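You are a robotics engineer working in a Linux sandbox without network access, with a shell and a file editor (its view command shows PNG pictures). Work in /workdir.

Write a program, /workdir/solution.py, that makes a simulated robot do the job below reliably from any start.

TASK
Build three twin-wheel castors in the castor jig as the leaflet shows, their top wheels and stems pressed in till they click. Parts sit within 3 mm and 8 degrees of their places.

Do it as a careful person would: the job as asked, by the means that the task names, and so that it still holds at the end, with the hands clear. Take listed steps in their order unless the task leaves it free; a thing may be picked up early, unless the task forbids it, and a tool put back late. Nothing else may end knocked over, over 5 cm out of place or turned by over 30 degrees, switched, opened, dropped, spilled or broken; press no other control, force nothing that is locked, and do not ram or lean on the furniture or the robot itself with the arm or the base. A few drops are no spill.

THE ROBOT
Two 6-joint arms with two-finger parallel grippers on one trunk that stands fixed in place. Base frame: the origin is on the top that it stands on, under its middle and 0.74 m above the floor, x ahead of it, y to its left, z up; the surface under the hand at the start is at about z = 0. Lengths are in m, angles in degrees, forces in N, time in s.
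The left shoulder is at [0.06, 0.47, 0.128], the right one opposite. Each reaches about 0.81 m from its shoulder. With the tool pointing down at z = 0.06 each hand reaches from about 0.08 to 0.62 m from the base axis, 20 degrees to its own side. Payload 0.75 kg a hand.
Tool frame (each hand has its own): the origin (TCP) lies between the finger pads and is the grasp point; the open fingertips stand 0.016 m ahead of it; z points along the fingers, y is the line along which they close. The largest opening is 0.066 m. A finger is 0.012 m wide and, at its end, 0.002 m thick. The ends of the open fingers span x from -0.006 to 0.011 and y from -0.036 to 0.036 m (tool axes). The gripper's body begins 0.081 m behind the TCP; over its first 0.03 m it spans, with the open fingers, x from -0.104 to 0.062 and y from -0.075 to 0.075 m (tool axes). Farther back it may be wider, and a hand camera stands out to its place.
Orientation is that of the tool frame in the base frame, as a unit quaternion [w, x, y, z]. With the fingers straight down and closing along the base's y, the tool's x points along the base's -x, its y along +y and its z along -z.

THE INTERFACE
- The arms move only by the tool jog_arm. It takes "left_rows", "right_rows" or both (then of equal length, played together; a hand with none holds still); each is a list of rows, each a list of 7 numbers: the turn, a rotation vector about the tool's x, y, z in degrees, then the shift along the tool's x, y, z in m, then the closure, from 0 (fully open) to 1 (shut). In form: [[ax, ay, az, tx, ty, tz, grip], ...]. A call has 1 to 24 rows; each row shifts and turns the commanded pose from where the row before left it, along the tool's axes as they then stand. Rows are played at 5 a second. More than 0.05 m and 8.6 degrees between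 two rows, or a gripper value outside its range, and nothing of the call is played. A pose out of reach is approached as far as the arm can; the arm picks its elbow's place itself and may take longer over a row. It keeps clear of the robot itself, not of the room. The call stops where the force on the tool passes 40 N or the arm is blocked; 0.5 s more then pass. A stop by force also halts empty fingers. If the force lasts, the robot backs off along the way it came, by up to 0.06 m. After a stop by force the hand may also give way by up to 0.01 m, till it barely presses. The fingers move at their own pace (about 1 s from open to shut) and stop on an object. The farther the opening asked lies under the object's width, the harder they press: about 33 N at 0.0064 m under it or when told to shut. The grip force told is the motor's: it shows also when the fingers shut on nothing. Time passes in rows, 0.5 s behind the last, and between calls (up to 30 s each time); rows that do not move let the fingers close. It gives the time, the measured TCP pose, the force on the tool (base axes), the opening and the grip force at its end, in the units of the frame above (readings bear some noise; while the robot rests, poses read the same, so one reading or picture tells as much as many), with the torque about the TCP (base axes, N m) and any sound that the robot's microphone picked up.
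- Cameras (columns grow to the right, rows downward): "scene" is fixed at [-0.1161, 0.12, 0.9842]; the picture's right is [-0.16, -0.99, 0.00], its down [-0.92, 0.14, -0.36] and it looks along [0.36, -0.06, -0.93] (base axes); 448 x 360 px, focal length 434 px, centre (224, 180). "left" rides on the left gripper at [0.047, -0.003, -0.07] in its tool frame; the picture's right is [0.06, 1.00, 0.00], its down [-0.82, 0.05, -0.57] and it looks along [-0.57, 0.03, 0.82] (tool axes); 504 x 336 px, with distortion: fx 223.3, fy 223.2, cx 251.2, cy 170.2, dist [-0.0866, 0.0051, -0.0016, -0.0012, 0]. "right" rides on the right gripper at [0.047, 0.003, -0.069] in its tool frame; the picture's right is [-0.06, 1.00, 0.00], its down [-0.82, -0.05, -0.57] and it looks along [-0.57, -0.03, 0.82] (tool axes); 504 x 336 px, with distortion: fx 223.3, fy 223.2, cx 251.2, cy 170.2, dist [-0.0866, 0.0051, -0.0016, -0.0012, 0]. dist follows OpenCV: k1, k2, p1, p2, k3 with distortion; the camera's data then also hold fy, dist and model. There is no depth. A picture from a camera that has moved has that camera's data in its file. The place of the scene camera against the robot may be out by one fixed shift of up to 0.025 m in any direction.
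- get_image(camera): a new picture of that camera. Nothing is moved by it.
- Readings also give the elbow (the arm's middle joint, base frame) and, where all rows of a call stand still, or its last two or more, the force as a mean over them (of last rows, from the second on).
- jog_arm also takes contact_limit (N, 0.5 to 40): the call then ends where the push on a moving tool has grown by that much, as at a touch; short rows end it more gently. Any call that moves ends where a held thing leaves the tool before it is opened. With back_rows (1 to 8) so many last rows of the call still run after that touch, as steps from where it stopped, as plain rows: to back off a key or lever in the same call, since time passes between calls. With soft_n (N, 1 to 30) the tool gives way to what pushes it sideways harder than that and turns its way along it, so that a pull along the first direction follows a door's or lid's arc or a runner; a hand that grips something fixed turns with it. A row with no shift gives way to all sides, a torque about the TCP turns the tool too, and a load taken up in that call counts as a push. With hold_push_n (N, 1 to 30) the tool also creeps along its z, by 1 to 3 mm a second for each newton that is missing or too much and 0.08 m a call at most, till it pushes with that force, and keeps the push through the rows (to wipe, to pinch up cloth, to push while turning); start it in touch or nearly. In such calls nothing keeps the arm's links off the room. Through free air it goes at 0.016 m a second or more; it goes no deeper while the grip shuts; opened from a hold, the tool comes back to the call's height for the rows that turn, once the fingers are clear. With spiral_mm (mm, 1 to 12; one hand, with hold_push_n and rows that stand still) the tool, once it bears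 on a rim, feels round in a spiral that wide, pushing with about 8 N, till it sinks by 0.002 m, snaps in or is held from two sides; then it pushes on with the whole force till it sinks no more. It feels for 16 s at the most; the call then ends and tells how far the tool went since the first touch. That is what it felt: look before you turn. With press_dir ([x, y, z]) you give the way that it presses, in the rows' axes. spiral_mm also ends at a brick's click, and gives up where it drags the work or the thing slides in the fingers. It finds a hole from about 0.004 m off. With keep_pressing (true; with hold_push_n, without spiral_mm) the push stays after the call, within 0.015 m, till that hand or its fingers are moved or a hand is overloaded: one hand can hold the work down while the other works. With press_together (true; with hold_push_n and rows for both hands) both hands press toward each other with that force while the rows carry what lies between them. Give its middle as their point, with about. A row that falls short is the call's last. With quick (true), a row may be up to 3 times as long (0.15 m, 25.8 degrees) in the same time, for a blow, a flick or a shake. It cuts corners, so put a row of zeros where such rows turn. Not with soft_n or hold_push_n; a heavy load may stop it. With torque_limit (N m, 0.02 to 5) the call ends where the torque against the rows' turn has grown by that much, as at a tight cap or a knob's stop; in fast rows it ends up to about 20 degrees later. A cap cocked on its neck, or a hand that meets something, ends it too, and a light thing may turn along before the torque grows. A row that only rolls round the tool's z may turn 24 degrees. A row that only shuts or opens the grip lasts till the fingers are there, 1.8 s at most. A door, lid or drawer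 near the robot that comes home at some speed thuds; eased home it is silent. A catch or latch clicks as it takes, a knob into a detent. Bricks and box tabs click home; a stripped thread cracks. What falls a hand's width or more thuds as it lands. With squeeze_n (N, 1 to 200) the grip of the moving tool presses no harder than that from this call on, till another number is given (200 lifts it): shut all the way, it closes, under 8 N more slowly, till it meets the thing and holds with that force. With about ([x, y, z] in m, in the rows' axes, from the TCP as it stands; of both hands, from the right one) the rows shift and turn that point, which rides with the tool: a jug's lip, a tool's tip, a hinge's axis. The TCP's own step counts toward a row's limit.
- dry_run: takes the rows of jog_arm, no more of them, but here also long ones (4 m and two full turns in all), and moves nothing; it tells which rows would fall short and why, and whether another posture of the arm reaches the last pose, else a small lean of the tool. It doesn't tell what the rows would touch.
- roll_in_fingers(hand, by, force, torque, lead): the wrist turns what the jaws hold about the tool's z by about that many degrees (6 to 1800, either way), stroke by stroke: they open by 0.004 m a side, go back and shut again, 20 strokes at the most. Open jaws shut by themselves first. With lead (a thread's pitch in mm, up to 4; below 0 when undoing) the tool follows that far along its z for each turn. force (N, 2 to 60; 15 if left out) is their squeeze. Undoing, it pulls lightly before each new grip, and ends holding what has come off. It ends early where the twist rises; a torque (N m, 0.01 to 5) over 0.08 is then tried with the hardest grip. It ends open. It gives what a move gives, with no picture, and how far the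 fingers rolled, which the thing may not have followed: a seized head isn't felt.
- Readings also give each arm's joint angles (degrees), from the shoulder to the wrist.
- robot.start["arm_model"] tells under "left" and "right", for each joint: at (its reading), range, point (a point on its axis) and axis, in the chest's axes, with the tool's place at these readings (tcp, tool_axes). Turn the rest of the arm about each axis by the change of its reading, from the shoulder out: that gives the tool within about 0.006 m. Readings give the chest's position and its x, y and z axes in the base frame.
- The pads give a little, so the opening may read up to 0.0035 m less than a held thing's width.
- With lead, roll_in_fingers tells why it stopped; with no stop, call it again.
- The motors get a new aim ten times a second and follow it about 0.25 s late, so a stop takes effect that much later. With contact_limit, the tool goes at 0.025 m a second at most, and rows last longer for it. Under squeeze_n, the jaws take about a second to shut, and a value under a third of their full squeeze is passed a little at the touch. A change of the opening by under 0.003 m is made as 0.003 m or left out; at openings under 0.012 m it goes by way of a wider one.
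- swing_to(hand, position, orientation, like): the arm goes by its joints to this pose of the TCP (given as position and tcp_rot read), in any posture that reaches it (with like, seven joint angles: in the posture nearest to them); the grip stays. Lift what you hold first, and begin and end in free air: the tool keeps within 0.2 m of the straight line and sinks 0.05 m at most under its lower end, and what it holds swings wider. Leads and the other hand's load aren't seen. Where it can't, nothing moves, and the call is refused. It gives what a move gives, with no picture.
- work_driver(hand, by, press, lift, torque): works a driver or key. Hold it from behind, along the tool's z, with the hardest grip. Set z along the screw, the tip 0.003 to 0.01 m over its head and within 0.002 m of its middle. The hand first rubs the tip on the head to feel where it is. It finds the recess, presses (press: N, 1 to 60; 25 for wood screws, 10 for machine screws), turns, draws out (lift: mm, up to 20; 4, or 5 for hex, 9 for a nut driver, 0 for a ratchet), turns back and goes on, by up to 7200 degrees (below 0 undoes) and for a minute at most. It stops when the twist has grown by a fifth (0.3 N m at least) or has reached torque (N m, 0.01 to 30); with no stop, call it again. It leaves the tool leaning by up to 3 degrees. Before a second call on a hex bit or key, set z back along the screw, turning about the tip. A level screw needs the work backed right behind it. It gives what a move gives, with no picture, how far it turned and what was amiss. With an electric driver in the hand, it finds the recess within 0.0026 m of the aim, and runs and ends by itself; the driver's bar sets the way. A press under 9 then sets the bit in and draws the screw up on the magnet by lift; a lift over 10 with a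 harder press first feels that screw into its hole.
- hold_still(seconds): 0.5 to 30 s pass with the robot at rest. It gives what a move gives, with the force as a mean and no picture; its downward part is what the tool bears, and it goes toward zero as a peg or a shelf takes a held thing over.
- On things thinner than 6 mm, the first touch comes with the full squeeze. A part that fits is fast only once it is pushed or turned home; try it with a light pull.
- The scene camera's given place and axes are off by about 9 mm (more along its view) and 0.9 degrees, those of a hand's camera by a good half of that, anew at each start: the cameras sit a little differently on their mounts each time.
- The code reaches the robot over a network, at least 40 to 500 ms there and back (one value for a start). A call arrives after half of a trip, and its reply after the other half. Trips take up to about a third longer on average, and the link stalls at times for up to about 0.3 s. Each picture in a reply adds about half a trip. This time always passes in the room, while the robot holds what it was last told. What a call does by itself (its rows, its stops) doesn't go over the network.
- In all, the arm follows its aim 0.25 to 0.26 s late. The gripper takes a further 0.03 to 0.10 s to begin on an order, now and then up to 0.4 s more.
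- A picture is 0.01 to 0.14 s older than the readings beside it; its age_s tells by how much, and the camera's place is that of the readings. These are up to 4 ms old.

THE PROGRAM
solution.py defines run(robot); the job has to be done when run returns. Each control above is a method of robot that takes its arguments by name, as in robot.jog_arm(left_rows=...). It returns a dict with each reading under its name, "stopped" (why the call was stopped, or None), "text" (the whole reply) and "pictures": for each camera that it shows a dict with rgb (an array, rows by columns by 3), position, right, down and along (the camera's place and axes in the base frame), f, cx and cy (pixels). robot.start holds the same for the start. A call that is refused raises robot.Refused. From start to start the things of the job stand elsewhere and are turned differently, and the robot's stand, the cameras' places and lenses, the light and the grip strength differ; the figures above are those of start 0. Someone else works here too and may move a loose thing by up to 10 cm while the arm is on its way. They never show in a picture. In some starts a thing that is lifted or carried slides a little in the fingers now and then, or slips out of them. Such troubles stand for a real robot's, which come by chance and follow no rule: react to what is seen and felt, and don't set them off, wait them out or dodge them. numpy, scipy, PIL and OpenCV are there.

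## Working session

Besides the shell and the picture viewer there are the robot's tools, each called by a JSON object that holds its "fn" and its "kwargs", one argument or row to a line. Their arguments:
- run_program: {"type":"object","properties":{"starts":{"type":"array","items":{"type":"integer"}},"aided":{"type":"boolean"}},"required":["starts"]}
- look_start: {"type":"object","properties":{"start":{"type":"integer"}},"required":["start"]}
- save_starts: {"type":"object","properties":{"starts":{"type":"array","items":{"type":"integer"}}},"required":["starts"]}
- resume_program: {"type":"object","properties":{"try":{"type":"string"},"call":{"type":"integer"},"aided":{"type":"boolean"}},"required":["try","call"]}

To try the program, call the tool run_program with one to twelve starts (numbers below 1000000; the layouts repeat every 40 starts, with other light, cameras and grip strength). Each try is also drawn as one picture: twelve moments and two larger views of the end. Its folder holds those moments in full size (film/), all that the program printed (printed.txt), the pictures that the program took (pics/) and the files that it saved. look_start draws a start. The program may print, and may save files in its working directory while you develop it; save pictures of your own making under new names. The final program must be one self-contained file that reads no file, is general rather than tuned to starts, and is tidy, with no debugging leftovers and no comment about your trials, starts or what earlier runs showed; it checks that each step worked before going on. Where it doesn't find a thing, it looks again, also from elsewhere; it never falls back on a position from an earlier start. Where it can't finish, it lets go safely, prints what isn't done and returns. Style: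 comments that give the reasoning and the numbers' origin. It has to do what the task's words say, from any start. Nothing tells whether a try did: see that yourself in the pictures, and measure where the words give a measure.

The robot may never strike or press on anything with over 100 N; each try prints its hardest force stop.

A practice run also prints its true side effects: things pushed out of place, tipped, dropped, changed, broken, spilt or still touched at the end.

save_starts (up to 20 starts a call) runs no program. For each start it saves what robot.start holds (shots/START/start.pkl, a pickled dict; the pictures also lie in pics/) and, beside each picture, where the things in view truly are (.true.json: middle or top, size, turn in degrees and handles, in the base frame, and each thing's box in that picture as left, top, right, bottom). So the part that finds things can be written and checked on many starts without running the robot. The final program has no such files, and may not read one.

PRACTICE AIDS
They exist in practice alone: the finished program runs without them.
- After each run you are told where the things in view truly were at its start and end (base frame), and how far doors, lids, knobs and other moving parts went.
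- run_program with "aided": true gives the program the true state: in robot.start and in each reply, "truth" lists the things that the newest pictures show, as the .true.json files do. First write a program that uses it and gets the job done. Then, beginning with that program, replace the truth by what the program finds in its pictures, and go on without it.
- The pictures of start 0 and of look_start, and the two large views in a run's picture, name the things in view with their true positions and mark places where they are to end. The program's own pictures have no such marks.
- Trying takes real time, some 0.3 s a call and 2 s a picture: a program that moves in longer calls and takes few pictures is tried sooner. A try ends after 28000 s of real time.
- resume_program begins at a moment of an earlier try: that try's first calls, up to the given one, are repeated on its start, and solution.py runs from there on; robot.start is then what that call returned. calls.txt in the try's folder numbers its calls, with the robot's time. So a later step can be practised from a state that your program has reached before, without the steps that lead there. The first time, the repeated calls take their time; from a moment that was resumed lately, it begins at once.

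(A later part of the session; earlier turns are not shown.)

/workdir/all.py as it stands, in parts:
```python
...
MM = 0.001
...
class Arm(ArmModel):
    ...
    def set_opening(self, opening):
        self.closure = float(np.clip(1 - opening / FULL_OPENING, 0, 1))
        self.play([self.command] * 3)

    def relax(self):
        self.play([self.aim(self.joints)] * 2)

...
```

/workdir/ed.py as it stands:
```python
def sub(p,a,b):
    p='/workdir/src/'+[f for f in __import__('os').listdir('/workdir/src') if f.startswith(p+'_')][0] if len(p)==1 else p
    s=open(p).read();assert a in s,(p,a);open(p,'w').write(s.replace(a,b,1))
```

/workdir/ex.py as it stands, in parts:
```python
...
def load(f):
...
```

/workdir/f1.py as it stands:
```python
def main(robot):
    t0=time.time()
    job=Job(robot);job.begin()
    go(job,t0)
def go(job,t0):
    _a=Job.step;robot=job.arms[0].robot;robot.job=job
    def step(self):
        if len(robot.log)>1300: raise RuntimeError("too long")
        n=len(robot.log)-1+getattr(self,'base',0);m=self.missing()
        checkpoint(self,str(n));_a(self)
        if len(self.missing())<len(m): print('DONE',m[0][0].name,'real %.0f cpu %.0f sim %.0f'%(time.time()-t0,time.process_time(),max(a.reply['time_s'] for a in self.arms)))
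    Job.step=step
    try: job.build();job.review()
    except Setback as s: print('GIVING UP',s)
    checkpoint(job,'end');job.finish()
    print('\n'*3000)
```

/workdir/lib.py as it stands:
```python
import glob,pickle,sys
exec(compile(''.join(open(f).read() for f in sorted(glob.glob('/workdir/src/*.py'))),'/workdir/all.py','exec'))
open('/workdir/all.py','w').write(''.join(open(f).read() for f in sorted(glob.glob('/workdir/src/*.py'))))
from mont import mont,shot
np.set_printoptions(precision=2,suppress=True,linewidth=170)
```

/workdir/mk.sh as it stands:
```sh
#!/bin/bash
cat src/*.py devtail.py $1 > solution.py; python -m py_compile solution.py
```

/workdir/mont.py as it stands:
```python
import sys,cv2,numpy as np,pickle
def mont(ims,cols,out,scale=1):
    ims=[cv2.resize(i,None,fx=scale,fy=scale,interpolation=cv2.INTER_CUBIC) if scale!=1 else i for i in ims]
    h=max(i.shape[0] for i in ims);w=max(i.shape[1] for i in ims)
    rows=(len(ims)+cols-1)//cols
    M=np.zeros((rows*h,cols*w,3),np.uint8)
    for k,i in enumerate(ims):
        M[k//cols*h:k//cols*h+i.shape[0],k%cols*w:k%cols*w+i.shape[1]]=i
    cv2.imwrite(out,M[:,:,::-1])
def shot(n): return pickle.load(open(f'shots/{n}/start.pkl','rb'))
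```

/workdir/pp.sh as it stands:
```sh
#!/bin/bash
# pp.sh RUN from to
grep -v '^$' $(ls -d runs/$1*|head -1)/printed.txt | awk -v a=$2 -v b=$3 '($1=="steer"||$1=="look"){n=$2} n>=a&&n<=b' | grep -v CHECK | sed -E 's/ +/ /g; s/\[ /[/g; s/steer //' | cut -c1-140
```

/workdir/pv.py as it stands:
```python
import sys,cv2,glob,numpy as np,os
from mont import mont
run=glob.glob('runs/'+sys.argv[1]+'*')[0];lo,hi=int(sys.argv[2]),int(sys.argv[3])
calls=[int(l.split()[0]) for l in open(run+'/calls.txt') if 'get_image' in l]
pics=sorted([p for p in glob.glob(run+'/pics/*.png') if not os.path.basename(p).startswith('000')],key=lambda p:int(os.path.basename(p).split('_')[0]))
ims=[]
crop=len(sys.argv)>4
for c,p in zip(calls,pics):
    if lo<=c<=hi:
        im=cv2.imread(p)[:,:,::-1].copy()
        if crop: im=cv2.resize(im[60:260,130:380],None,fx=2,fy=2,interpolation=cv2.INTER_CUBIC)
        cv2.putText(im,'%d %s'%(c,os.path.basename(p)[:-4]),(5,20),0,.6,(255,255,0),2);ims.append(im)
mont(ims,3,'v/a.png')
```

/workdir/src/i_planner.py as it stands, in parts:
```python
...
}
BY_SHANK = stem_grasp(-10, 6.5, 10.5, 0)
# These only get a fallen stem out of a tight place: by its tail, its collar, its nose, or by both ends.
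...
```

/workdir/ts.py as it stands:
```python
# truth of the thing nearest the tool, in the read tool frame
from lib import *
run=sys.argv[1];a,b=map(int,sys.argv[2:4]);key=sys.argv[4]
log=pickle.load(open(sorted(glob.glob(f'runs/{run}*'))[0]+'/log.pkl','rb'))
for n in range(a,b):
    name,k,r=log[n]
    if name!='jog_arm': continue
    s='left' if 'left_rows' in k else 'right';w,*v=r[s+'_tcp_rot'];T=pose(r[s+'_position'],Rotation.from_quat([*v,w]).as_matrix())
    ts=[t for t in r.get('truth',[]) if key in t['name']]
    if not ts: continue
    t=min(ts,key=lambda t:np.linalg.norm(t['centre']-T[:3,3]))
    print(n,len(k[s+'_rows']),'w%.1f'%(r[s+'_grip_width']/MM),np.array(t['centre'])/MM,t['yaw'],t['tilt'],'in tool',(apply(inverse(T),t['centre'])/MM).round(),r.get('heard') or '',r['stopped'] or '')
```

```bash
cd /workdir && sed -i 's/^BY_SHANK = stem_grasp(-10, 6.5/BY_SHANK = stem_grasp(-11.5, 6.5/' src/i_planner.py && sed -n '545,572p' runs/035_start1008/calls.txt | tr '\n' ';'; python pv.py 035_start1008 520 582 c
```

```text
545 854.8 s jog_arm;546 855.8 s jog_arm;547 855.8 s get_image;548 857.1 s jog_arm;549 858.0 s jog_arm;550 859.5 s jog_arm;551 859.6 s get_image;552 861.9 s jog_arm;553 864.6 s jog_arm;554 864.7 s get_image;555 865.9 s jog_arm;556 866.9 s jog_arm;557 867.8 s jog_arm;558 868.7 s jog_arm;559 869.7 s jog_arm;560 870.6 s jog_arm;561 871.6 s jog_arm;562 872.5 s jog_arm;563 873.5 s jog_arm;564 879.4 s jog_arm;565 880.7 s jog_arm;566 883.1 s jog_arm;567 885.0 s jog_arm;568 885.8 s swing_to;569 885.8 s get_image;570 890.8 s jog_arm;571 895.8 s jog_arm;572 895.8 s get_image;
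```

View /workdir/v/a.png

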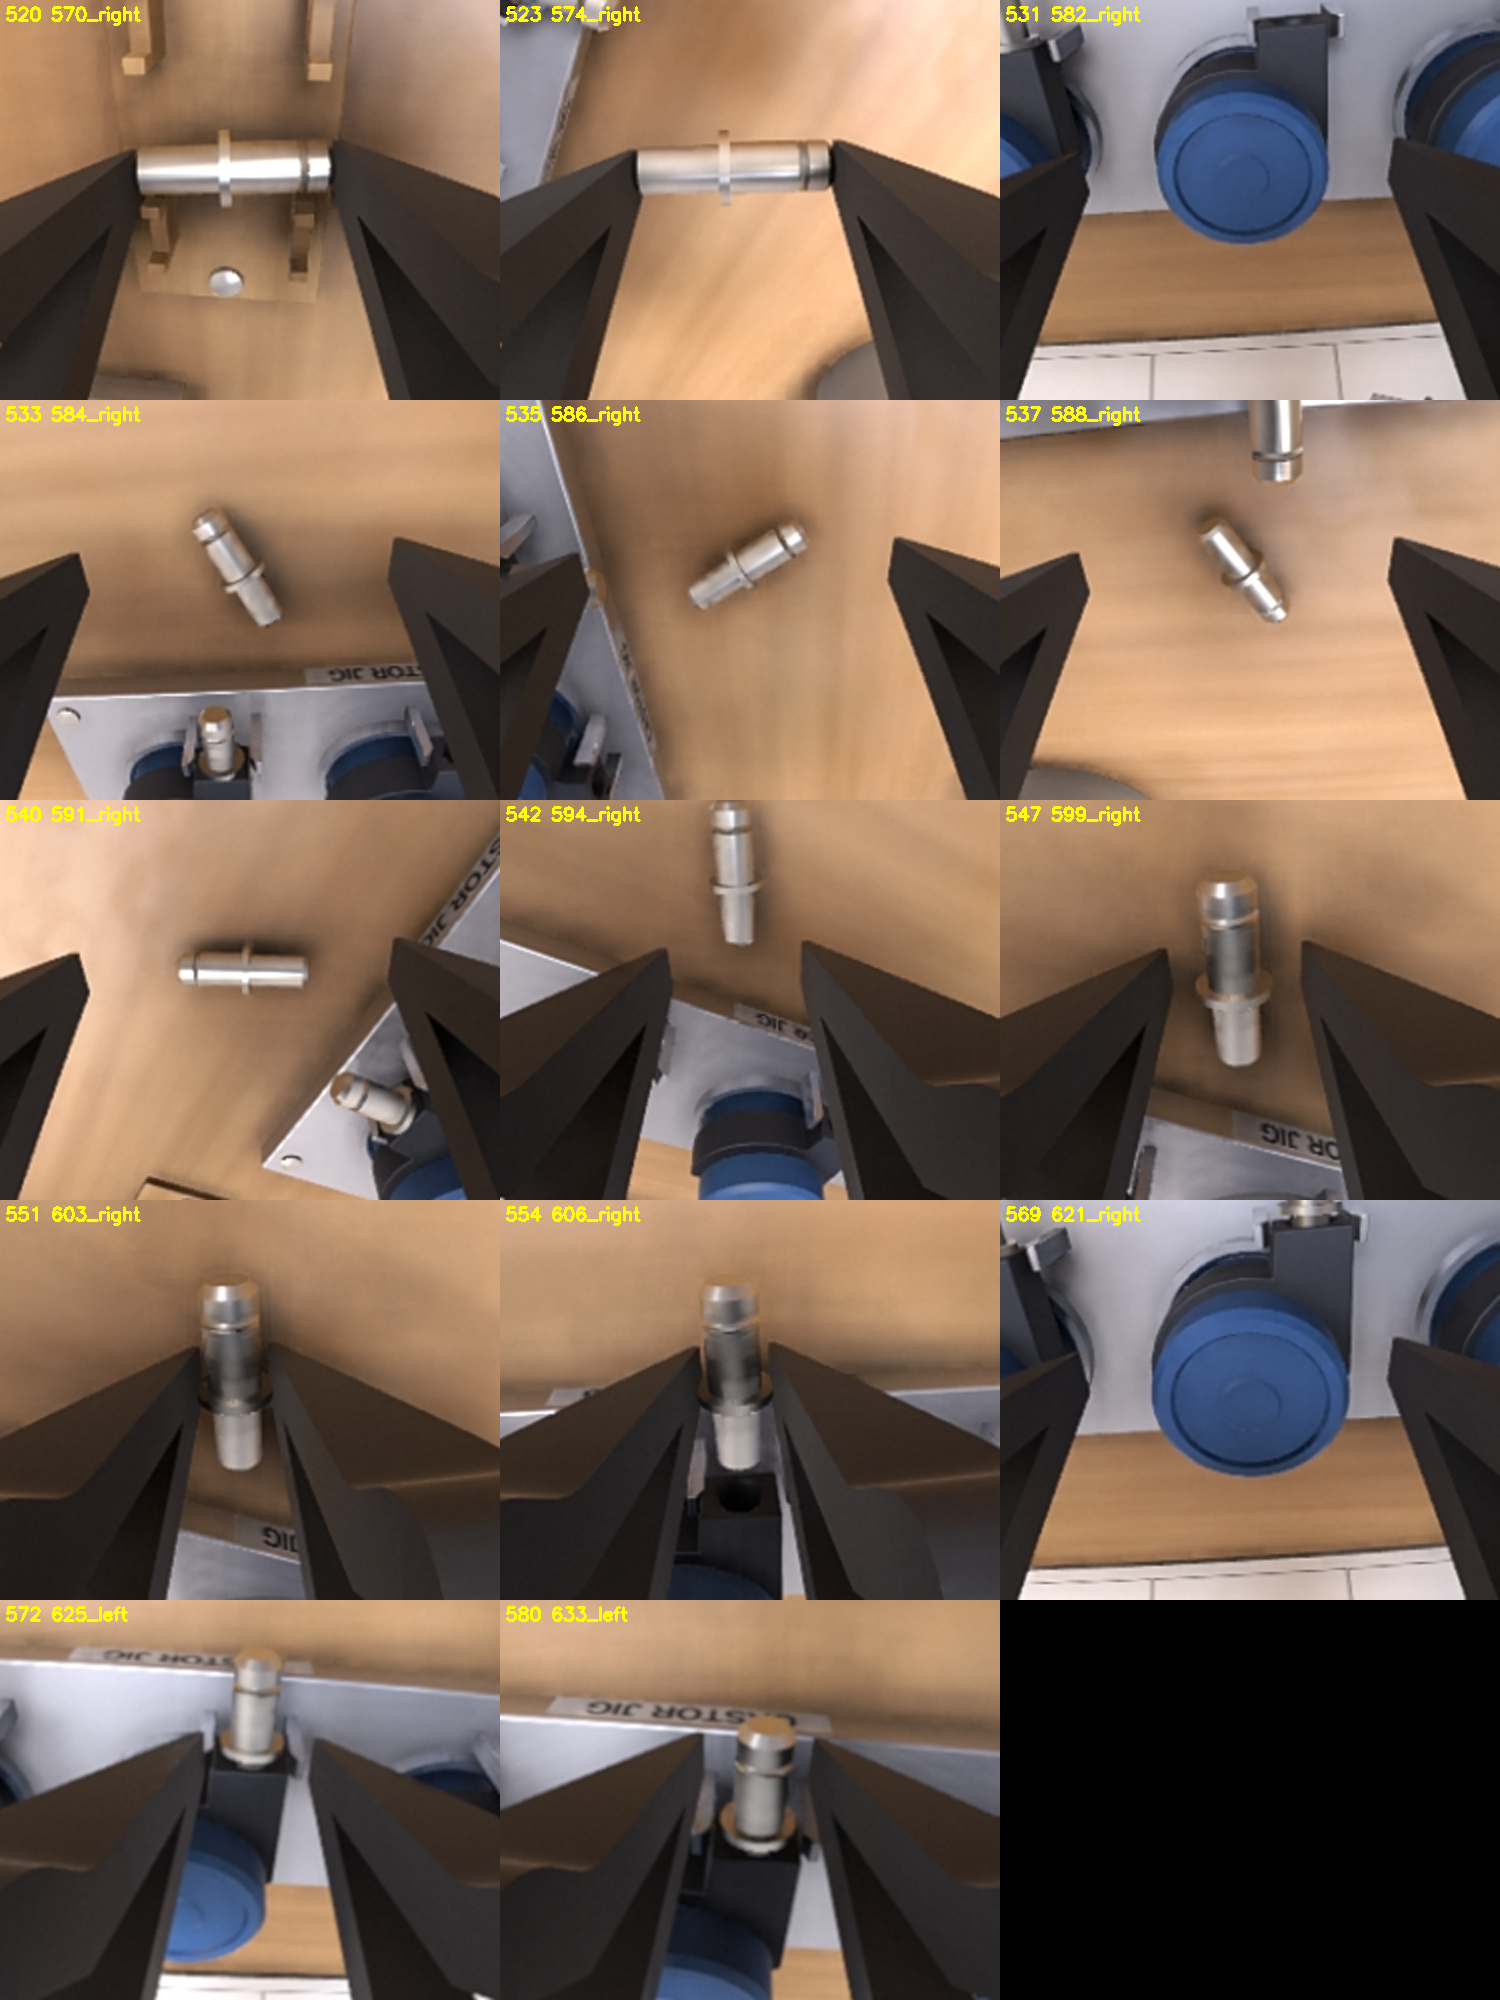

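```bash
cd /workdir && grep -n "^BY_SHANK" src/i_planner.py && cat > op.py <<'EOF'
from lib import *
tot=0
for d in [d for r in sys.argv[1:] for d in sorted(glob.glob(f'runs/{r}*'))]:
    try: log=pickle.load(open(d+'/log.pkl','rb'))
    except Exception: continue
    last={'left':0,'right':0}
    for n,(name,k,r) in enumerate(log):
        if name!='jog_arm': continue
        s='left' if 'left_rows' in k else 'right';c=k[s+'_rows'][-1][6]
        if last[s]==1 and c<1:
            tot+=1
            if (1-c)*66-r[s+'_grip_width']/MM>3:
                r2=log[n+1][2];print(d,n,'asked %.1f got %.1f'%((1-c)*66,r[s+'_grip_width']/MM),'z',r[s+'_position'][2],'next',r2.get(s+'_grip_width'),r2.get(s+'_wrist_force'),round(r2.get('time_s',0)-r['time_s'],1))
        if r['stopped'] and 'force' in r['stopped']: print('  STOP',d,n,r['stopped'][:90],r[s+'_position'],r[s+'_wrist_force'],r[s+'_grip_width'])
        last[s]=c
print(tot)
EOF
python op.py 026 027 028 034 036 037 038
```

```text
49:BY_SHANK = stem_grasp(-11.5, 6.5, 10.5, 0)
  STOP runs/026_start25 409 stopped in row 10 (right hand): the force on the tool passed its limit at 60 N (the readin [0.5652, -0.2586, 0.0958] [-7.9, -3.1, -2.0] 0.0648
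  STOP runs/026_start25 413 stopped in row 10 (right hand): the force on the tool passed its limit at 54 N (the readin [0.5765, -0.2562, 0.1147] [-19.8, -5.1, -3.1] 0.0656
  STOP runs/026_start25 417 stopped in row 11 (right hand): the force on the tool passed its limit at 50 N (the readin [0.5831, -0.2554, 0.124] [-18.2, -6.2, -4.4] 0.0634
  STOP runs/026_start25 421 stopped in row 10 (right hand): the force on the tool passed its limit at 51 N (the readin [0.5797, -0.2566, 0.1189] [-17.1, -4.1, -3.6] 0.0656
  STOP runs/026_start25 425 stopped in row 10 (right hand): the force on the tool passed its limit at 51 N (the readin [0.5844, -0.2516, 0.1248] [-7.1, -2.7, -2.8] 0.064
  STOP runs/026_start25 429 stopped in row 11 (right hand): the force on the tool passed its limit at 55 N (the readin [0.5772, -0.2575, 0.1157] [-15.8, -5.3, -2.8] 0.0656
  STOP runs/026_start25 433 stopped in row 11 (right hand): the force on the tool passed its limit at 51 N (the readin [0.583, -0.2542, 0.1227] [15.1, 4.1, 0.7] 0.0632
  STOP runs/026_start25 437 stopped in row 10 (right hand): the force on the tool passed its limit at 49 N (the readin [0.578, -0.2528, 0.1171] [-2.9, -1.9, 2.6] 0.0644
  STOP runs/026_start25 441 stopped in row 11 (right hand): the force on the tool passed its limit at 54 N (the readin [0.5778, -0.2552, 0.1168] [-14.8, -6.0, -2.0] 0.065
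  STOP runs/026_start25 445 stopped in row 11 (right hand): the force on the tool passed its limit at 52 N (the readin [0.5769, -0.2539, 0.1157] [-1.9, -0.8, -2.7] 0.0642
  STOP runs/026_start25 449 stopped in row 11 (right hand): the force on the tool passed its limit at 52 N (the readin [0.5783, -0.2516, 0.117] [4.5, 1.2, -1.6] 0.0624
  STOP runs/026_start25 453 stopped in row 11 (right hand): the force on the tool passed its limit at 49 N (the readin [0.5756, -0.2503, 0.1137] [-5.0, -2.3, 0.6] 0.065
  STOP runs/026_start25 796 stopped in row 15 (left hand): the force on the tool passed its limit at 61 N (the reading [-0.116, 0.2712, -0.0017] [-2.2, -5.0, -1.7] 0.066
  STOP runs/026_start25 911 stopped in row 7 (right hand): the force on the tool passed its limit at 40 N (the reading [0.2406, -0.2688, 0.0454] [3.2, 3.5, -4.0] 0.0254
  STOP runs/026_start25 1011 stopped in row 4 (left hand): the force on the tool passed its limit at 46 N (the readings [-0.0243, 0.2061, 0.0216] [2.2, 6.2, 0.2] 0.066
  STOP runs/028_start60 135 stopped in row 2 (left hand): the force on the tool passed its limit at 40 N (the readings [0.2002, 0.4305, 0.0302] [-0.8, -1.2, 3.9] 0.0205
runs/034_start46 472 asked 27.4 got 15.2 z 0.0472 next 0.0215 [1.2, -3.1, 3.6] 1.3
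  STOP runs/034_start46 473 stopped in row 3 (left hand): the force on the tool passed its limit at 40 N (the readings [0.2078, 0.0387, 0.0534] [1.2, -3.1, 3.6] 0.0215
1115
```

```bash
cd /workdir && ./pp.sh 034_start46 463 472; python ts.py 034_start46 466 475 stem; cat > gp.py <<'EOF'
from lib import *
G=[]
for d in [d for r in sys.argv[1:] for d in sorted(glob.glob(f'runs/{r}*'))]:
    log=pickle.load(open(d+'/log.pkl','rb'));last={'left':0,'right':0}
    for n,(name,k,r) in enumerate(log):
        if name!='jog_arm': continue
        s='left' if 'left_rows' in k else 'right';c=k[s+'_rows'][-1][6]
        if last[s]==1 and c<1 and 26.8<(1-c)*66<28.2:
            p=np.array(r[s+'_position']);T=log[n-1][2].get('truth',[])
            try: t,y=[min([t for t in T if key in t['name']],key=lambda t:np.linalg.norm(t['centre']-p)) for key in('stem','yoke')]
            except ValueError: t=None
            if t and t['centre'][2]>.028 and np.linalg.norm(t['centre']-p)<.04: G.append(round((y['centre'][0]-.028-t['centre'][0])/MM))
        last[s]=c
print(np.unique(G,return_counts=True))
EOF
python gp.py 026 027 028 034 036
```

```text
 look 463 left ji st st* st held [-0.2 -0. -0.2 0. -0.2 -0.1] 14.4
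 look 466 left le yo* to* st* held [-0. 0. -0.1 0. -0. -0. ] 14.4
 467 [0.6 0.1 -0.8 0. -0.5 0.6] 0134 push 0 [-0.8, 1.6, 2.3] z 34.3 x 205.9 
 468 [-0.3 0.1 -0.4 -0.6 0.1 0. ] 01345 push 0 [0.9, -7.9, -4.0] z 34.6 x 211.1 
 469 [-0.3 0.6 0.8 -0.9 -0.8 -0.2] 034 push 0 [1.2, -6.6, -4.1] z 35.9 x 216.3 
 470 [0.1 -0.2 0.8 -2. -0.1 0. ] 01345 push 0 [-3.9, 8.6, 2.2] z 35.9 x 221.8 
Setback: the left arm was stopped in row 3 (left hand): the force on the tool passed its limit at 40 N (the readings are from after the stop
467 2 w14.4 [194.  54.  33.] -91.0 90 in tool [-2. 13. 11.]  
468 2 w14.4 [199.  54.  34.] -91.0 90 in tool [-2. 12. 10.]  
469 2 w14.4 [205.  54.  34.] -91.0 90 in tool [-3. 12. 11.]  
470 2 w14.4 [210.  54.  35.] -91.0 90 in tool [-2. 13. 10.]  
471 2 w14.4 [211.  53.  35.] -91.0 90 in tool [-2. 12. 11.]  
472 3 w15.2 [211.  53.  34.] -91.0 93 in tool [-2. 12. 12.]  
473 8 w21.5 [209.  51.  33.] -91.0 96 in tool [-1. 15. 18.]  stopped in row 3 (left hand): the force on the tool passed its limit at 40 N (the readings are from after the stop); the commanded pose is now the measured one
474 5 w27.3 [209.  51.  33.] -91.0 96 in tool [-0. 15. 18.]  
(array([ 3,  4,  5,  6,  7,  8, 10]), array([ 4, 13, 27, 30, 19,  4,  1]))
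```

```bash
cd /workdir && python - <<'EOF'
from ed import sub
sub('j','-X, 18, 9.5, 5.5, patience=1)','-X, 18, 9.5, 6.4, patience=1)')
sub('j','''        arm.held = None
        arm.relax()
        arm.set_opening(arm.opening + 13 * MM)
''','''        arm.held, width = None, arm.opening + PAD_GIVE
        arm.relax()
        arm.set_opening(width + 9.5 * MM)
        if arm.opening < width + 2 * MM:  # fingers that are spread against the jig's posts would stick there
            arm.set_opening(width)
''')
sub('j','''        if not -4.5 * MM < arm.opening - grasp.width < 1.5 * MM:  # the pads give by up to 3.5 mm
''','''        if not -PAD_GIVE - MM < arm.opening - grasp.width < 1.5 * MM:
''')
sub('h','''STIFFNESS = ''','''PAD_GIVE = 3.5 * MM                               # the opening may read so much under a held part's width
STIFFNESS = ''')
EOF
./mk.sh f1.py
```

```text
(no output)
```

{"fn": "run_program", "kwargs": {
  "starts": [70,75,76,77,79,92,93,94,99,100,111,112],
  "aided": true
}}

```text
start 70: the program ran to its end; ended at 874 s after 537 calls; force stops 0; side effects: none; picture: runs/039_start70/film.png
truly, at the start (base frame, m): brass bush middle [0.259, -0.022, 0.008], turned -9.0 degrees; castor yoke middle [0.306, 0.113, 0.008], turned -63.0 degrees; axle wheel middle [0.189, 0.219, 0.021], turned 125.0 degrees; brass bush middle [0.31, 0.454, 0.008], turned -142.0 degrees; castor yoke middle [0.298, 0.249, 0.008], turned -110.0 degrees; axle wheel middle [0.471, 0.32, 0.021], turned 141.0 degrees; castor yoke middle [0.335, 0.341, 0.008], turned -64.0 degrees; snap wheel middle [0.305, -0.198, 0.008], turned 70.0 degrees; castor stem middle [0.137, -0.264, 0.021], turned -90.0 degrees; snap wheel middle [0.298, -0.38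, 0.008], turned 11.0 degrees; castor stem middle [0.137, -0.311, 0.021], turned -90.0 degrees; snap wheel middle [0.203, -0.529, 0.008], turned -149.0 degrees; castor stem middle [0.137, -0.356, 0.021], turned -90.0 degrees; leaflet middle [0.493, 0.008, 0.133], turned -96.0 degrees
truly, at the end (base frame, m): axle wheel middle [0.206, 0.035, 0.033], turned -170.0 degrees; castor yoke middle [0.194, -0.135, 0.035], turned -90.0 degrees; axle wheel middle [0.206, -0.05, 0.033], turned 126.0 degrees; castor yoke middle [0.193, 0.034, 0.035], turned -90.0 degrees; axle wheel middle [0.206, -0.135, 0.033], turned 109.0 degrees; castor yoke middle [0.193, -0.051, 0.035], turned -90.0 degrees; snap wheel middle [0.206, 0.035, 0.052], turned 69.0 degrees; castor stem middle [0.166, -0.117, 0.034], turned -91.0 degrees; snap wheel middle [0.206, -0.05, 0.052], turned 66.0 degrees; castor stem middle [0.165, -0.033, 0.034], turned -89.0 degrees; snap wheel middle [0.206, -0.135, 0.052], turned -61.0 degrees; castor stem middle [0.165, 0.053, 0.034], turned -89.0 degrees

start 75: the program ran to its end; ended at 818 s after 573 calls; force stops 0; side effects: none; picture: runs/039_start75/film.png
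truly, at the start (base frame, m): axle wheel middle [0.218, -0.156, 0.021], turned 115.0 degrees; castor yoke middle [0.27, 0.121, 0.008], turned -105.0 degrees; axle wheel middle [0.402, 0.0, 0.021], turned -159.0 degrees; castor yoke middle [0.269, 0.238, 0.008], turned -68.0 degrees; axle wheel middle [0.151, 0.31, 0.021], turned 127.0 degrees; castor yoke middle [0.394, 0.302, 0.008], turned -62.0 degrees; snap wheel middle [0.214, -0.249, 0.008], turned 170.0 degrees; castor stem middle [0.237, -0.315, 0.021], turned -90.0 degrees; snap wheel middle [0.347, -0.546, 0.008], turned -13.0 degrees; castor stem middle [0.237, -0.361, 0.021], turned -90.0 degrees; snap wheel middle [0.391, -0.207, 0.008], turned 124.0 degrees; castor stem middle [0.237, -0.406, 0.021], turned -90.0 degrees; leaflet middle [0.578, -0.17, 0.133], turned -91.0 degrees
truly, at the end (base frame, m): axle wheel middle [0.305, -0.185, 0.033], turned 116.0 degrees; castor yoke middle [0.293, -0.186, 0.035], turned -91.0 degrees; axle wheel middle [0.306, -0.1, 0.033], turned -159.0 degrees; castor yoke middle [0.293, -0.101, 0.035], turned -90.0 degrees; axle wheel middle [0.306, -0.015, 0.033], turned 84.0 degrees; castor yoke middle [0.293, -0.016, 0.035], turned -90.0 degrees; snap wheel middle [0.306, -0.015, 0.052], turned 171.0 degrees; castor stem middle [0.265, 0.002, 0.034], turned -90.0 degrees; snap wheel middle [0.305, -0.185, 0.052], turned 61.0 degrees; castor stem middle [0.265, -0.082, 0.034], turned -90.0 degrees; snap wheel middle [0.306, -0.1, 0.052], turned -178.0 degrees; castor stem middle [0.265, -0.167, 0.034], turned -90.0 degrees

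start 76: the program ran to its end; ended at 698 s after 479 calls; force stops 0; side effects: none; picture: runs/039_start76/film.png
truly, at the start (base frame, m): axle wheel middle [0.397, 0.069, 0.021], turned 10.0 degrees; brass bush middle [0.416, 0.391, 0.008], turned -17.0 degrees; castor yoke middle [0.375, 0.267, 0.008], turned -80.0 degrees; axle wheel middle [0.041, 0.176, 0.021], turned 147.0 degrees; brass bush middle [0.256, 0.279, 0.008], turned -143.0 degrees; castor yoke middle [0.492, 0.358, 0.008], turned -99.0 degrees; axle wheel middle [0.215, 0.211, 0.021], turned 54.0 degrees; castor yoke middle [0.29, 0.434, 0.008], turned -123.0 degrees; snap wheel middle [0.199, 0.111, 0.008], turned 120.0 degrees; castor stem middle [0.237, -0.115, 0.021], turned -90.0 degrees; snap wheel middle [0.457, -0.305, 0.008], turned 76.0 degrees; castor stem middle [0.237, -0.161, 0.021], turned -90.0 degrees; snap wheel middle [0.235, -0.315, 0.008], turned 72.0 degrees; castor stem middle [0.237, -0.206, 0.021], turned -90.0 degrees; leaflet middle [0.58, 0.065, 0.133], turned -95.0 degrees
truly, at the end (base frame, m): axle wheel middle [0.306, 0.1, 0.033], turned 9.0 degrees; castor yoke middle [0.293, 0.1, 0.035], turned -90.0 degrees; axle wheel middle [0.306, 0.015, 0.033], turned 178.0 degrees; castor yoke middle [0.293, 0.014, 0.035], turned -90.0 degrees; axle wheel middle [0.306, 0.185, 0.033], turned 69.0 degrees; castor yoke middle [0.294, 0.184, 0.035], turned -90.0 degrees; snap wheel middle [0.306, 0.185, 0.052], turned 134.0 degrees; castor stem middle [0.266, 0.203, 0.034], turned -90.0 degrees; snap wheel middle [0.306, 0.015, 0.052], turned 120.0 degrees; castor stem middle [0.265, 0.118, 0.034], turned -90.0 degrees; snap wheel middle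 [0.306, 0.1, 0.052], turned 86.0 degrees; castor stem middle [0.265, 0.033, 0.034], turned -90.0 degrees

start 77: the program ran to its end; ended at 788 s after 483 calls; force stops 0; side effects: none; picture: runs/039_start77/film.png
truly, at the start (base frame, m): axle wheel middle [0.116, 0.046, 0.021], turned 128.0 degrees; brass bush middle [0.375, -0.087, 0.008], turned -34.0 degrees; castor yoke middle [0.328, 0.066, 0.008], turned -52.0 degrees; axle wheel middle [0.176, -0.038, 0.021], turned 166.0 degrees; brass bush middle [0.329, 0.253, 0.008], turned -94.0 degrees; castor yoke middle [0.392, 0.167, 0.008], turned -92.0 degrees; axle wheel middle [0.485, 0.208, 0.021], turned 144.0 degrees; brass bush middle [0.253, 0.064, 0.008], turned 132.0 degrees; castor yoke middle [0.266, 0.31, 0.008], turned -85.0 degrees; snap wheel middle [0.345, -0.318, 0.008], turned -161.0 degrees; castor stem middle [0.237, -0.315, 0.021], turned -90.0 degrees; snap wheel middle [0.089, -0.346, 0.008], turned 14.0 degrees; castor stem middle [0.237, -0.361, 0.021], turned -90.0 degrees; snap wheel middle [0.319, -0.46, 0.008], turned 96.0 degrees; castor stem middle [0.237, -0.406, 0.021], turned -90.0 degrees; leaflet middle [0.561, -0.127, 0.133], turned -88.0 degrees
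truly, at the end (base frame, m): axle wheel middle [0.305, -0.185, 0.033], turned 128.0 degrees; castor yoke middle [0.293, -0.186, 0.035], turned -90.0 degrees; axle wheel middle [0.305, -0.101, 0.033], turned 151.0 degrees; castor yoke middle [0.293, -0.101, 0.035], turned -91.0 degrees; axle wheel middle [0.305, -0.015, 0.033], turned 81.0 degrees; castor yoke middle [0.293, -0.015, 0.035], turned -90.0 degrees; snap wheel middle [0.305, -0.015, 0.052], turned -132.0 degrees; castor stem middle [0.265, 0.003, 0.034], turned -90.0 degrees; snap wheel middle [0.305, -0.185, 0.052], turned -14.0 degrees; castor stem middle [0.265, -0.082, 0.034], turned -90.0 degrees; snap wheel middle [0.305, -0.101, 0.052], turned 156.0 degrees; castor stem middle [0.265, -0.167, 0.034], turned -90.0 degrees

start 79: the program ran to its end; ended at 1372 s after 773 calls; force stops 0; side effects: none; picture: runs/039_start79/film.png
truly, at the start (base frame, m): axle wheel middle [0.173, -0.12, 0.021], turned 6.0 degrees; brass bush middle [0.388, -0.136, 0.008], turned -69.0 degrees; castor yoke middle [0.387, 0.052, 0.008], turned -63.0 degrees; axle wheel middle [0.386, -0.074, 0.021], turned 122.0 degrees; brass bush middle [0.312, 0.05, 0.008], turned -74.0 degrees; castor yoke middle [0.296, 0.255, 0.008], turned -95.0 degrees; brass bush middle [0.21, 0.095, 0.008], turned -126.0 degrees; castor yoke middle [0.408, 0.264, 0.008], turned -68.0 degrees; snap wheel middle [0.382, -0.227, 0.008], turned -135.0 degrees; castor stem middle [0.237, -0.315, 0.021], turned -90.0 degrees; snap wheel middle [0.494, -0.469, 0.008], turned 120.0 degrees; castor stem middle [0.237, -0.361, 0.021], turned -90.0 degrees; snap wheel middle [0.331, -0.449, 0.008], turned 7.0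 degrees; castor stem middle [0.237, -0.406, 0.021], turned -90.0 degrees; leaflet middle [0.585, -0.042, 0.133], turned -86.0 degrees
truly, at the end (base frame, m): axle wheel middle [0.306, -0.1, 0.033], turned -13.0 degrees; castor yoke middle [0.293, -0.101, 0.035], turned -89.0 degrees; axle wheel middle [0.306, -0.185, 0.033], turned 123.0 degrees; castor yoke middle [0.293, -0.015, 0.035], turned -90.0 degrees; axle wheel middle [0.306, -0.015, 0.033], turned -147.0 degrees; castor yoke middle [0.293, -0.186, 0.035], turned -90.0 degrees; snap wheel middle [0.306, -0.015, 0.052], turned -86.0 degrees; castor stem middle [0.266, 0.003, 0.034], turned -91.0 degrees; snap wheel middle [0.306, -0.1, 0.052], turned -179.0 degrees; castor stem middle [0.265, -0.168, 0.034], turned -90.0 degrees; snap wheel middle [0.306, -0.185, 0.052], turned 54.0 degrees; castor stem middle [0.265, -0.083, 0.034], turned -89.0 degrees

start 92: the program ran to its end; ended at 766 s after 521 calls; force stops 0; side effects: none; picture: runs/039_start92/film.png
truly, at the start (base frame, m): axle wheel middle [0.078, 0.128, 0.021], turned 56.0 degrees; brass bush middle [0.108, 0.03, 0.008], turned 8.0 degrees; castor yoke middle [0.229, 0.183, 0.008], turned -79.0 degrees; axle wheel middle [0.394, 0.047, 0.021], turned -9.0 degrees; brass bush middle [0.408, -0.053, 0.008], turned -102.0 degrees; castor yoke middle [0.242, 0.297, 0.008], turned -85.0 degrees; axle wheel middle [0.412, 0.287, 0.021], turned -42.0 degrees; brass bush middle [0.365, 0.121, 0.008], turned 27.0 degrees; castor yoke middle [0.316, 0.279, 0.008], turned -98.0 degrees; snap wheel middle [0.175, -0.174, 0.008], turned 145.0 degrees; castor stem middle [0.187, -0.264, 0.021], turned -90.0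 degrees; snap wheel middle [0.142, -0.031, 0.008], turned -68.0 degrees; castor stem middle [0.187, -0.311, 0.021], turned -90.0 degrees; snap wheel middle [0.309, -0.355, 0.008], turned -26.0 degrees; castor stem middle [0.187, -0.356, 0.021], turned -90.0 degrees; leaflet middle [0.555, -0.142, 0.133], turned -91.0 degrees
truly, at the end (base frame, m): axle wheel middle [0.256, -0.135, 0.033], turned -4.0 degrees; castor yoke middle [0.243, -0.135, 0.035], turned -90.0 degrees; axle wheel middle [0.255, -0.05, 0.033], turned -27.0 degrees; castor yoke middle [0.243, 0.034, 0.035], turned -90.0 degrees; axle wheel middle [0.255, 0.035, 0.033], turned -85.0 degrees; castor yoke middle [0.243, -0.05, 0.035], turned -91.0 degrees; snap wheel middle [0.255, -0.05, 0.052], turned -172.0 degrees; castor stem middle [0.215, 0.052, 0.034], turned -90.0 degrees; snap wheel middle [0.255, 0.035, 0.052], turned -82.0 degrees; castor stem middle [0.215, -0.031, 0.034], turned -91.0 degrees; snap wheel middle [0.256, -0.135, 0.052], turned 4.0 degrees; castor stem middle [0.216, -0.117, 0.034], turned -90.0 degrees

start 93: the program ran to its end; ended at 766 s after 518 calls; force stops 0; side effects: none; picture: runs/039_start93/film.png
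truly, at the start (base frame, m): axle wheel middle [0.183, 0.109, 0.021], turned -101.0 degrees; brass bush middle [0.443, 0.279, 0.008], turned 22.0 degrees; castor yoke middle [0.294, 0.254, 0.008], turned -92.0 degrees; axle wheel middle [0.202, 0.225, 0.021], turned -21.0 degrees; brass bush middle [0.479, 0.491, 0.008], turned 81.0 degrees; castor yoke middle [0.418, 0.185, 0.008], turned -99.0 degrees; axle wheel middle [0.279, 0.372, 0.021], turned -105.0 degrees; brass bush middle [0.331, 0.172, 0.008], turned 43.0 degrees; castor yoke middle [0.453, 0.384, 0.008], turned -57.0 degrees; snap wheel middle [0.322, -0.198, 0.008], turned -50.0 degrees; castor stem middle [0.237, -0.215, 0.021], turned -90.0 degrees; snap wheel middle [0.413, 0.026, 0.008], turned 131.0 degrees; castor stem middle [0.237, -0.261, 0.021], turned -90.0 degrees; snap wheel middle [0.34, -0.28, 0.008], turned 92.0 degrees; castor stem middle [0.237, -0.306, 0.021], turned -90.0 degrees; leaflet middle [0.581, -0.034, 0.133], turned -92.0 degrees
truly, at the end (base frame, m): axle wheel middle [0.306, -0.085, 0.033], turned -117.0 degrees; castor yoke middle [0.293, 0.084, 0.035], turned -90.0 degrees; axle wheel middle [0.306, 0.085, 0.033], turned -23.0 degrees; castor yoke middle [0.293, -0.085, 0.035], turned -91.0 degrees; axle wheel middle [0.306, 0.0, 0.033], turned -135.0 degrees; castor yoke middle [0.293, 0.0, 0.035], turned -89.0 degrees; snap wheel middle [0.306, 0.0, 0.052], turned -37.0 degrees; castor stem middle [0.265, 0.103, 0.034], turned -90.0 degrees; snap wheel middle [0.306, 0.085, 0.052], turned 146.0 degrees; castor stem middle [0.266, -0.067, 0.034], turned -90.0 degrees; snap wheel middle [0.306, -0.085, 0.052], turned 117.0 degrees; castor stem middle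 [0.265, 0.018, 0.034], turned -89.0 degrees

start 94: the program ran to its end; ended at 761 s after 487 calls; force stops 0; side effects: none; picture: runs/039_start94/film.png
truly, at the start (base frame, m): axle wheel middle [0.066, 0.082, 0.021], turned -115.0 degrees; brass bush middle [0.481, 0.336, 0.008], turned 143.0 degrees; castor yoke middle [0.331, 0.268, 0.008], turned -100.0 degrees; axle wheel middle [0.083, 0.243, 0.021], turned 20.0 degrees; brass bush middle [0.309, 0.096, 0.008], turned 141.0 degrees; castor yoke middle [0.318, 0.366, 0.008], turned -102.0 degrees; axle wheel middle [0.234, 0.549, 0.021], turned -31.0 degrees; brass bush middle [0.249, 0.48, 0.008], turned -20.0 degrees; castor yoke middle [0.352, 0.451, 0.008], turned -84.0 degrees; snap wheel middle [0.405, -0.304, 0.008], turned 87.0 degrees; castor stem middle [0.187, -0.114, 0.021], turned -90.0 degrees; snap wheel middle [0.331, 0.034, 0.008], turned 100.0 degrees; castor stem middle [0.187, -0.161, 0.021], turned -90.0 degrees; snap wheel middle [0.301, -0.112, 0.008], turned 108.0 degrees; castor stem middle [0.187, -0.206, 0.021], turned -90.0 degrees; leaflet middle [0.522, 0.056, 0.133], turned -90.0 degrees
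truly, at the end (base frame, m): axle wheel middle [0.256, 0.185, 0.033], turned -173.0 degrees; castor yoke middle [0.243, 0.185, 0.035], turned -91.0 degrees; axle wheel middle [0.256, 0.015, 0.033], turned 51.0 degrees; castor yoke middle [0.243, 0.1, 0.035], turned -90.0 degrees; axle wheel middle [0.256, 0.1, 0.033], turned -124.0 degrees; castor yoke middle [0.243, 0.015, 0.035], turned -90.0 degrees; snap wheel middle [0.256, 0.015, 0.052], turned 129.0 degrees; castor stem middle [0.215, 0.203, 0.034], turned -90.0 degrees; snap wheel middle [0.256, 0.185, 0.052], turned 56.0 degrees; castor stem middle [0.215, 0.118, 0.034], turned -90.0 degrees; snap wheel middle [0.256, 0.1, 0.052], turned 121.0 degrees; castor stem middle [0.215, 0.033, 0.034], turned -90.0 degrees

start 99: the program ran to its end; ended at 874 s after 519 calls; force stops 0; side effects: none; picture: runs/039_start99/film.png
truly, at the start (base frame, m): axle wheel middle [0.222, 0.071, 0.021], turned 165.0 degrees; brass bush middle [0.288, 0.401, 0.008], turned -116.0 degrees; castor yoke middle [0.36, 0.172, 0.008], turned -83.0 degrees; axle wheel middle [0.212, 0.458, 0.021], turned 88.0 degrees; castor yoke middle [0.278, 0.299, 0.008], turned -96.0 degrees; axle wheel middle [0.274, 0.173, 0.021], turned -118.0 degrees; brass bush middle [0.565, 0.331, 0.008], turned -102.0 degrees; castor yoke middle [0.456, 0.344, 0.008], turned -77.0 degrees; castor stem middle [0.237, -0.215, 0.021], turned -90.0 degrees; snap wheel middle [0.372, 0.03, 0.008], turned 17.0 degrees; castor stem middle [0.237, -0.261, 0.021], turned -90.0 degrees; snap wheel middle [0.391, -0.239, 0.008], turned -180.0 degrees; castor stem middle [0.237, -0.306, 0.021], turned -90.0 degrees; leaflet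 middle [0.579, -0.07, 0.133], turned -94.0 degrees
truly, at the end (base frame, m): axle wheel middle [0.306, -0.085, 0.033], turned 148.0 degrees; castor yoke middle [0.293, -0.085, 0.035], turned -90.0 degrees; axle wheel middle [0.306, 0.085, 0.033], turned 29.0 degrees; castor yoke middle [0.293, -0.001, 0.035], turned -90.0 degrees; axle wheel middle [0.306, 0.0, 0.033], turned -119.0 degrees; castor yoke middle [0.293, 0.085, 0.035], turned -89.0 degrees; snap wheel middle [0.306, -0.085, 0.052], turned -41.0 degrees; castor stem middle [0.265, 0.017, 0.034], turned -90.0 degrees; snap wheel middle [0.306, 0.085, 0.052], turned -43.0 degrees; castor stem middle [0.265, 0.103, 0.034], turned -89.0 degrees; snap wheel middle [0.306, 0.0, 0.052], turned 165.0 degrees; castor stem middle [0.265, -0.066, 0.034], turned -90.0 degrees

start 100: the program ran to its end; ended at 822 s after 512 calls; force stops 0; side effects: none; picture: runs/039_start100/film.png
truly, at the start (base frame, m): axle wheel middle [0.154, 0.096, 0.021], turned 180.0 degrees; brass bush middle [0.37, -0.015, 0.008], turned 119.0 degrees; castor yoke middle [0.37, 0.194, 0.008], turned -76.0 degrees; axle wheel middle [0.186, 0.429, 0.021], turned -119.0 degrees; brass bush middle [0.38, 0.117, 0.008], turned -97.0 degrees; castor yoke middle [0.336, 0.332, 0.008], turned -99.0 degrees; axle wheel middle [0.519, 0.278, 0.021], turned -71.0 degrees; castor yoke middle [0.398, 0.458, 0.008], turned -63.0 degrees; snap wheel middle [0.484, -0.324, 0.008], turned -110.0 degrees; castor stem middle [0.237, -0.165, 0.021], turned -90.0 degrees; snap wheel middle [0.217, -0.032, 0.008], turned 3.0 degrees; castor stem middle [0.237, -0.211, 0.021], turned -90.0 degrees; snap wheel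 middle [0.26, -0.403, 0.008], turned 151.0 degrees; castor stem middle [0.237, -0.256, 0.021], turned -90.0 degrees; leaflet middle [0.554, 0.005, 0.133], turned -85.0 degrees
truly, at the end (base frame, m): axle wheel middle [0.306, -0.035, 0.033], turned -164.0 degrees; castor yoke middle [0.293, -0.035, 0.035], turned -90.0 degrees; axle wheel middle [0.305, 0.05, 0.033], turned -164.0 degrees; castor yoke middle [0.293, 0.134, 0.035], turned -90.0 degrees; axle wheel middle [0.306, 0.135, 0.033], turned 155.0 degrees; castor yoke middle [0.292, 0.05, 0.035], turned -89.0 degrees; snap wheel middle [0.305, 0.05, 0.052], turned -64.0 degrees; castor stem middle [0.265, -0.017, 0.034], turned -90.0 degrees; snap wheel middle [0.306, 0.135, 0.052], turned -26.0 degrees; castor stem middle [0.265, 0.153, 0.034], turned -89.0 degrees; snap wheel middle [0.306, -0.035, 0.052], turned -163.0 degrees; castor stem middle [0.264, 0.068, 0.034], turned -89.0 degrees

start 111: the program ran to its end; ended at 857 s after 565 calls; force stops 0; side effects: none; picture: runs/039_start111/film.png
truly, at the start (base frame, m): axle wheel middle [0.502, 0.196, 0.021], turned 148.0 degrees; brass bush middle [0.349, 0.248, 0.008], turned 130.0 degrees; castor yoke middle [0.318, 0.063, 0.008], turned -67.0 degrees; axle wheel middle [0.166, -0.141, 0.021], turned 129.0 degrees; castor yoke middle [0.288, 0.236, 0.008], turned -103.0 degrees; axle wheel middle [0.191, 0.266, 0.021], turned 159.0 degrees; castor yoke middle [0.467, 0.288, 0.008], turned -95.0 degrees; snap wheel middle [0.168, -0.236, 0.008], turned 174.0 degrees; castor stem middle [0.237, -0.315, 0.021], turned -90.0 degrees; snap wheel middle [0.323, -0.491, 0.008], turned 45.0 degrees; castor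 stem middle [0.237, -0.361, 0.021], turned -90.0 degrees; snap wheel middle [0.452, -0.414, 0.008], turned -34.0 degrees; castor stem middle [0.237, -0.406, 0.021], turned -90.0 degrees; leaflet middle [0.586, -0.096, 0.133], turned -96.0 degrees
truly, at the end (base frame, m): axle wheel middle [0.306, -0.1, 0.033], turned 103.0 degrees; castor yoke middle [0.294, -0.101, 0.035], turned -90.0 degrees; axle wheel middle [0.305, -0.186, 0.033], turned 99.0 degrees; castor yoke middle [0.293, -0.015, 0.035], turned -90.0 degrees; axle wheel middle [0.305, -0.015, 0.033], turned 157.0 degrees; castor yoke middle [0.293, -0.186, 0.035], turned -90.0 degrees; snap wheel middle [0.305, -0.015, 0.052], turned 172.0 degrees; castor stem middle [0.265, 0.003, 0.034], turned -90.0 degrees; snap wheel middle [0.305, -0.186, 0.052], turned 81.0 degrees; castor stem middle [0.265, -0.168, 0.034], turned -90.0 degrees; snap wheel middle [0.306, -0.1, 0.052], turned 26.0 degrees; castor stem middle [0.266, -0.082, 0.034], turned -90.0 degrees

start 112: the program ran to its end; ended at 920 s after 496 calls; force stops 0; side effects: none; picture: runs/039_start112/film.png
truly, at the start (base frame, m): axle wheel middle [0.296, 0.279, 0.021], turned -153.0 degrees; castor yoke middle [0.446, 0.205, 0.008], turned -104.0 degrees; axle wheel middle [0.424, 0.104, 0.021], turned 48.0 degrees; brass bush middle [0.252, 0.211, 0.008], turned 36.0 degrees; castor yoke middle [0.273, 0.363, 0.008], turned -78.0 degrees; axle wheel middle [0.256, 0.474, 0.021], turned -28.0 degrees; brass bush middle [0.361, 0.124, 0.008], turned 98.0 degrees; castor yoke middle [0.473, 0.421, 0.008], turned -51.0 degrees; snap wheel middle [0.146, -0.199, 0.008], turned -109.0 degrees; castor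 stem middle [0.237, -0.165, 0.021], turned -90.0 degrees; snap wheel middle [0.171, -0.008, 0.008], turned -40.0 degrees; castor stem middle [0.237, -0.211, 0.021], turned -90.0 degrees; snap wheel middle [0.396, -0.296, 0.008], turned 115.0 degrees; castor stem middle [0.237, -0.256, 0.021], turned -90.0 degrees; leaflet middle [0.609, -0.024, 0.133], turned -89.0 degrees
truly, at the end (base frame, m): axle wheel middle [0.306, 0.05, 0.033], turned 178.0 degrees; castor yoke middle [0.293, -0.036, 0.035], turned -90.0 degrees; axle wheel middle [0.305, -0.035, 0.033], turned 41.0 degrees; castor yoke middle [0.293, 0.135, 0.035], turned -90.0 degrees; axle wheel middle [0.305, 0.135, 0.033], turned -72.0 degrees; castor yoke middle [0.293, 0.049, 0.035], turned -91.0 degrees; snap wheel middle [0.305, -0.035, 0.052], turned -125.0 degrees; castor stem middle [0.265, -0.018, 0.034], turned -91.0 degrees; snap wheel middle [0.305, 0.135, 0.052], turned -10.0 degrees; castor stem middle [0.266, 0.068, 0.034], turned -91.0 degrees; snap wheel middle [0.306, 0.05, 0.052], turned 145.0 degrees; castor stem middle [0.265, 0.153, 0.034], turned -89.0 degrees
```

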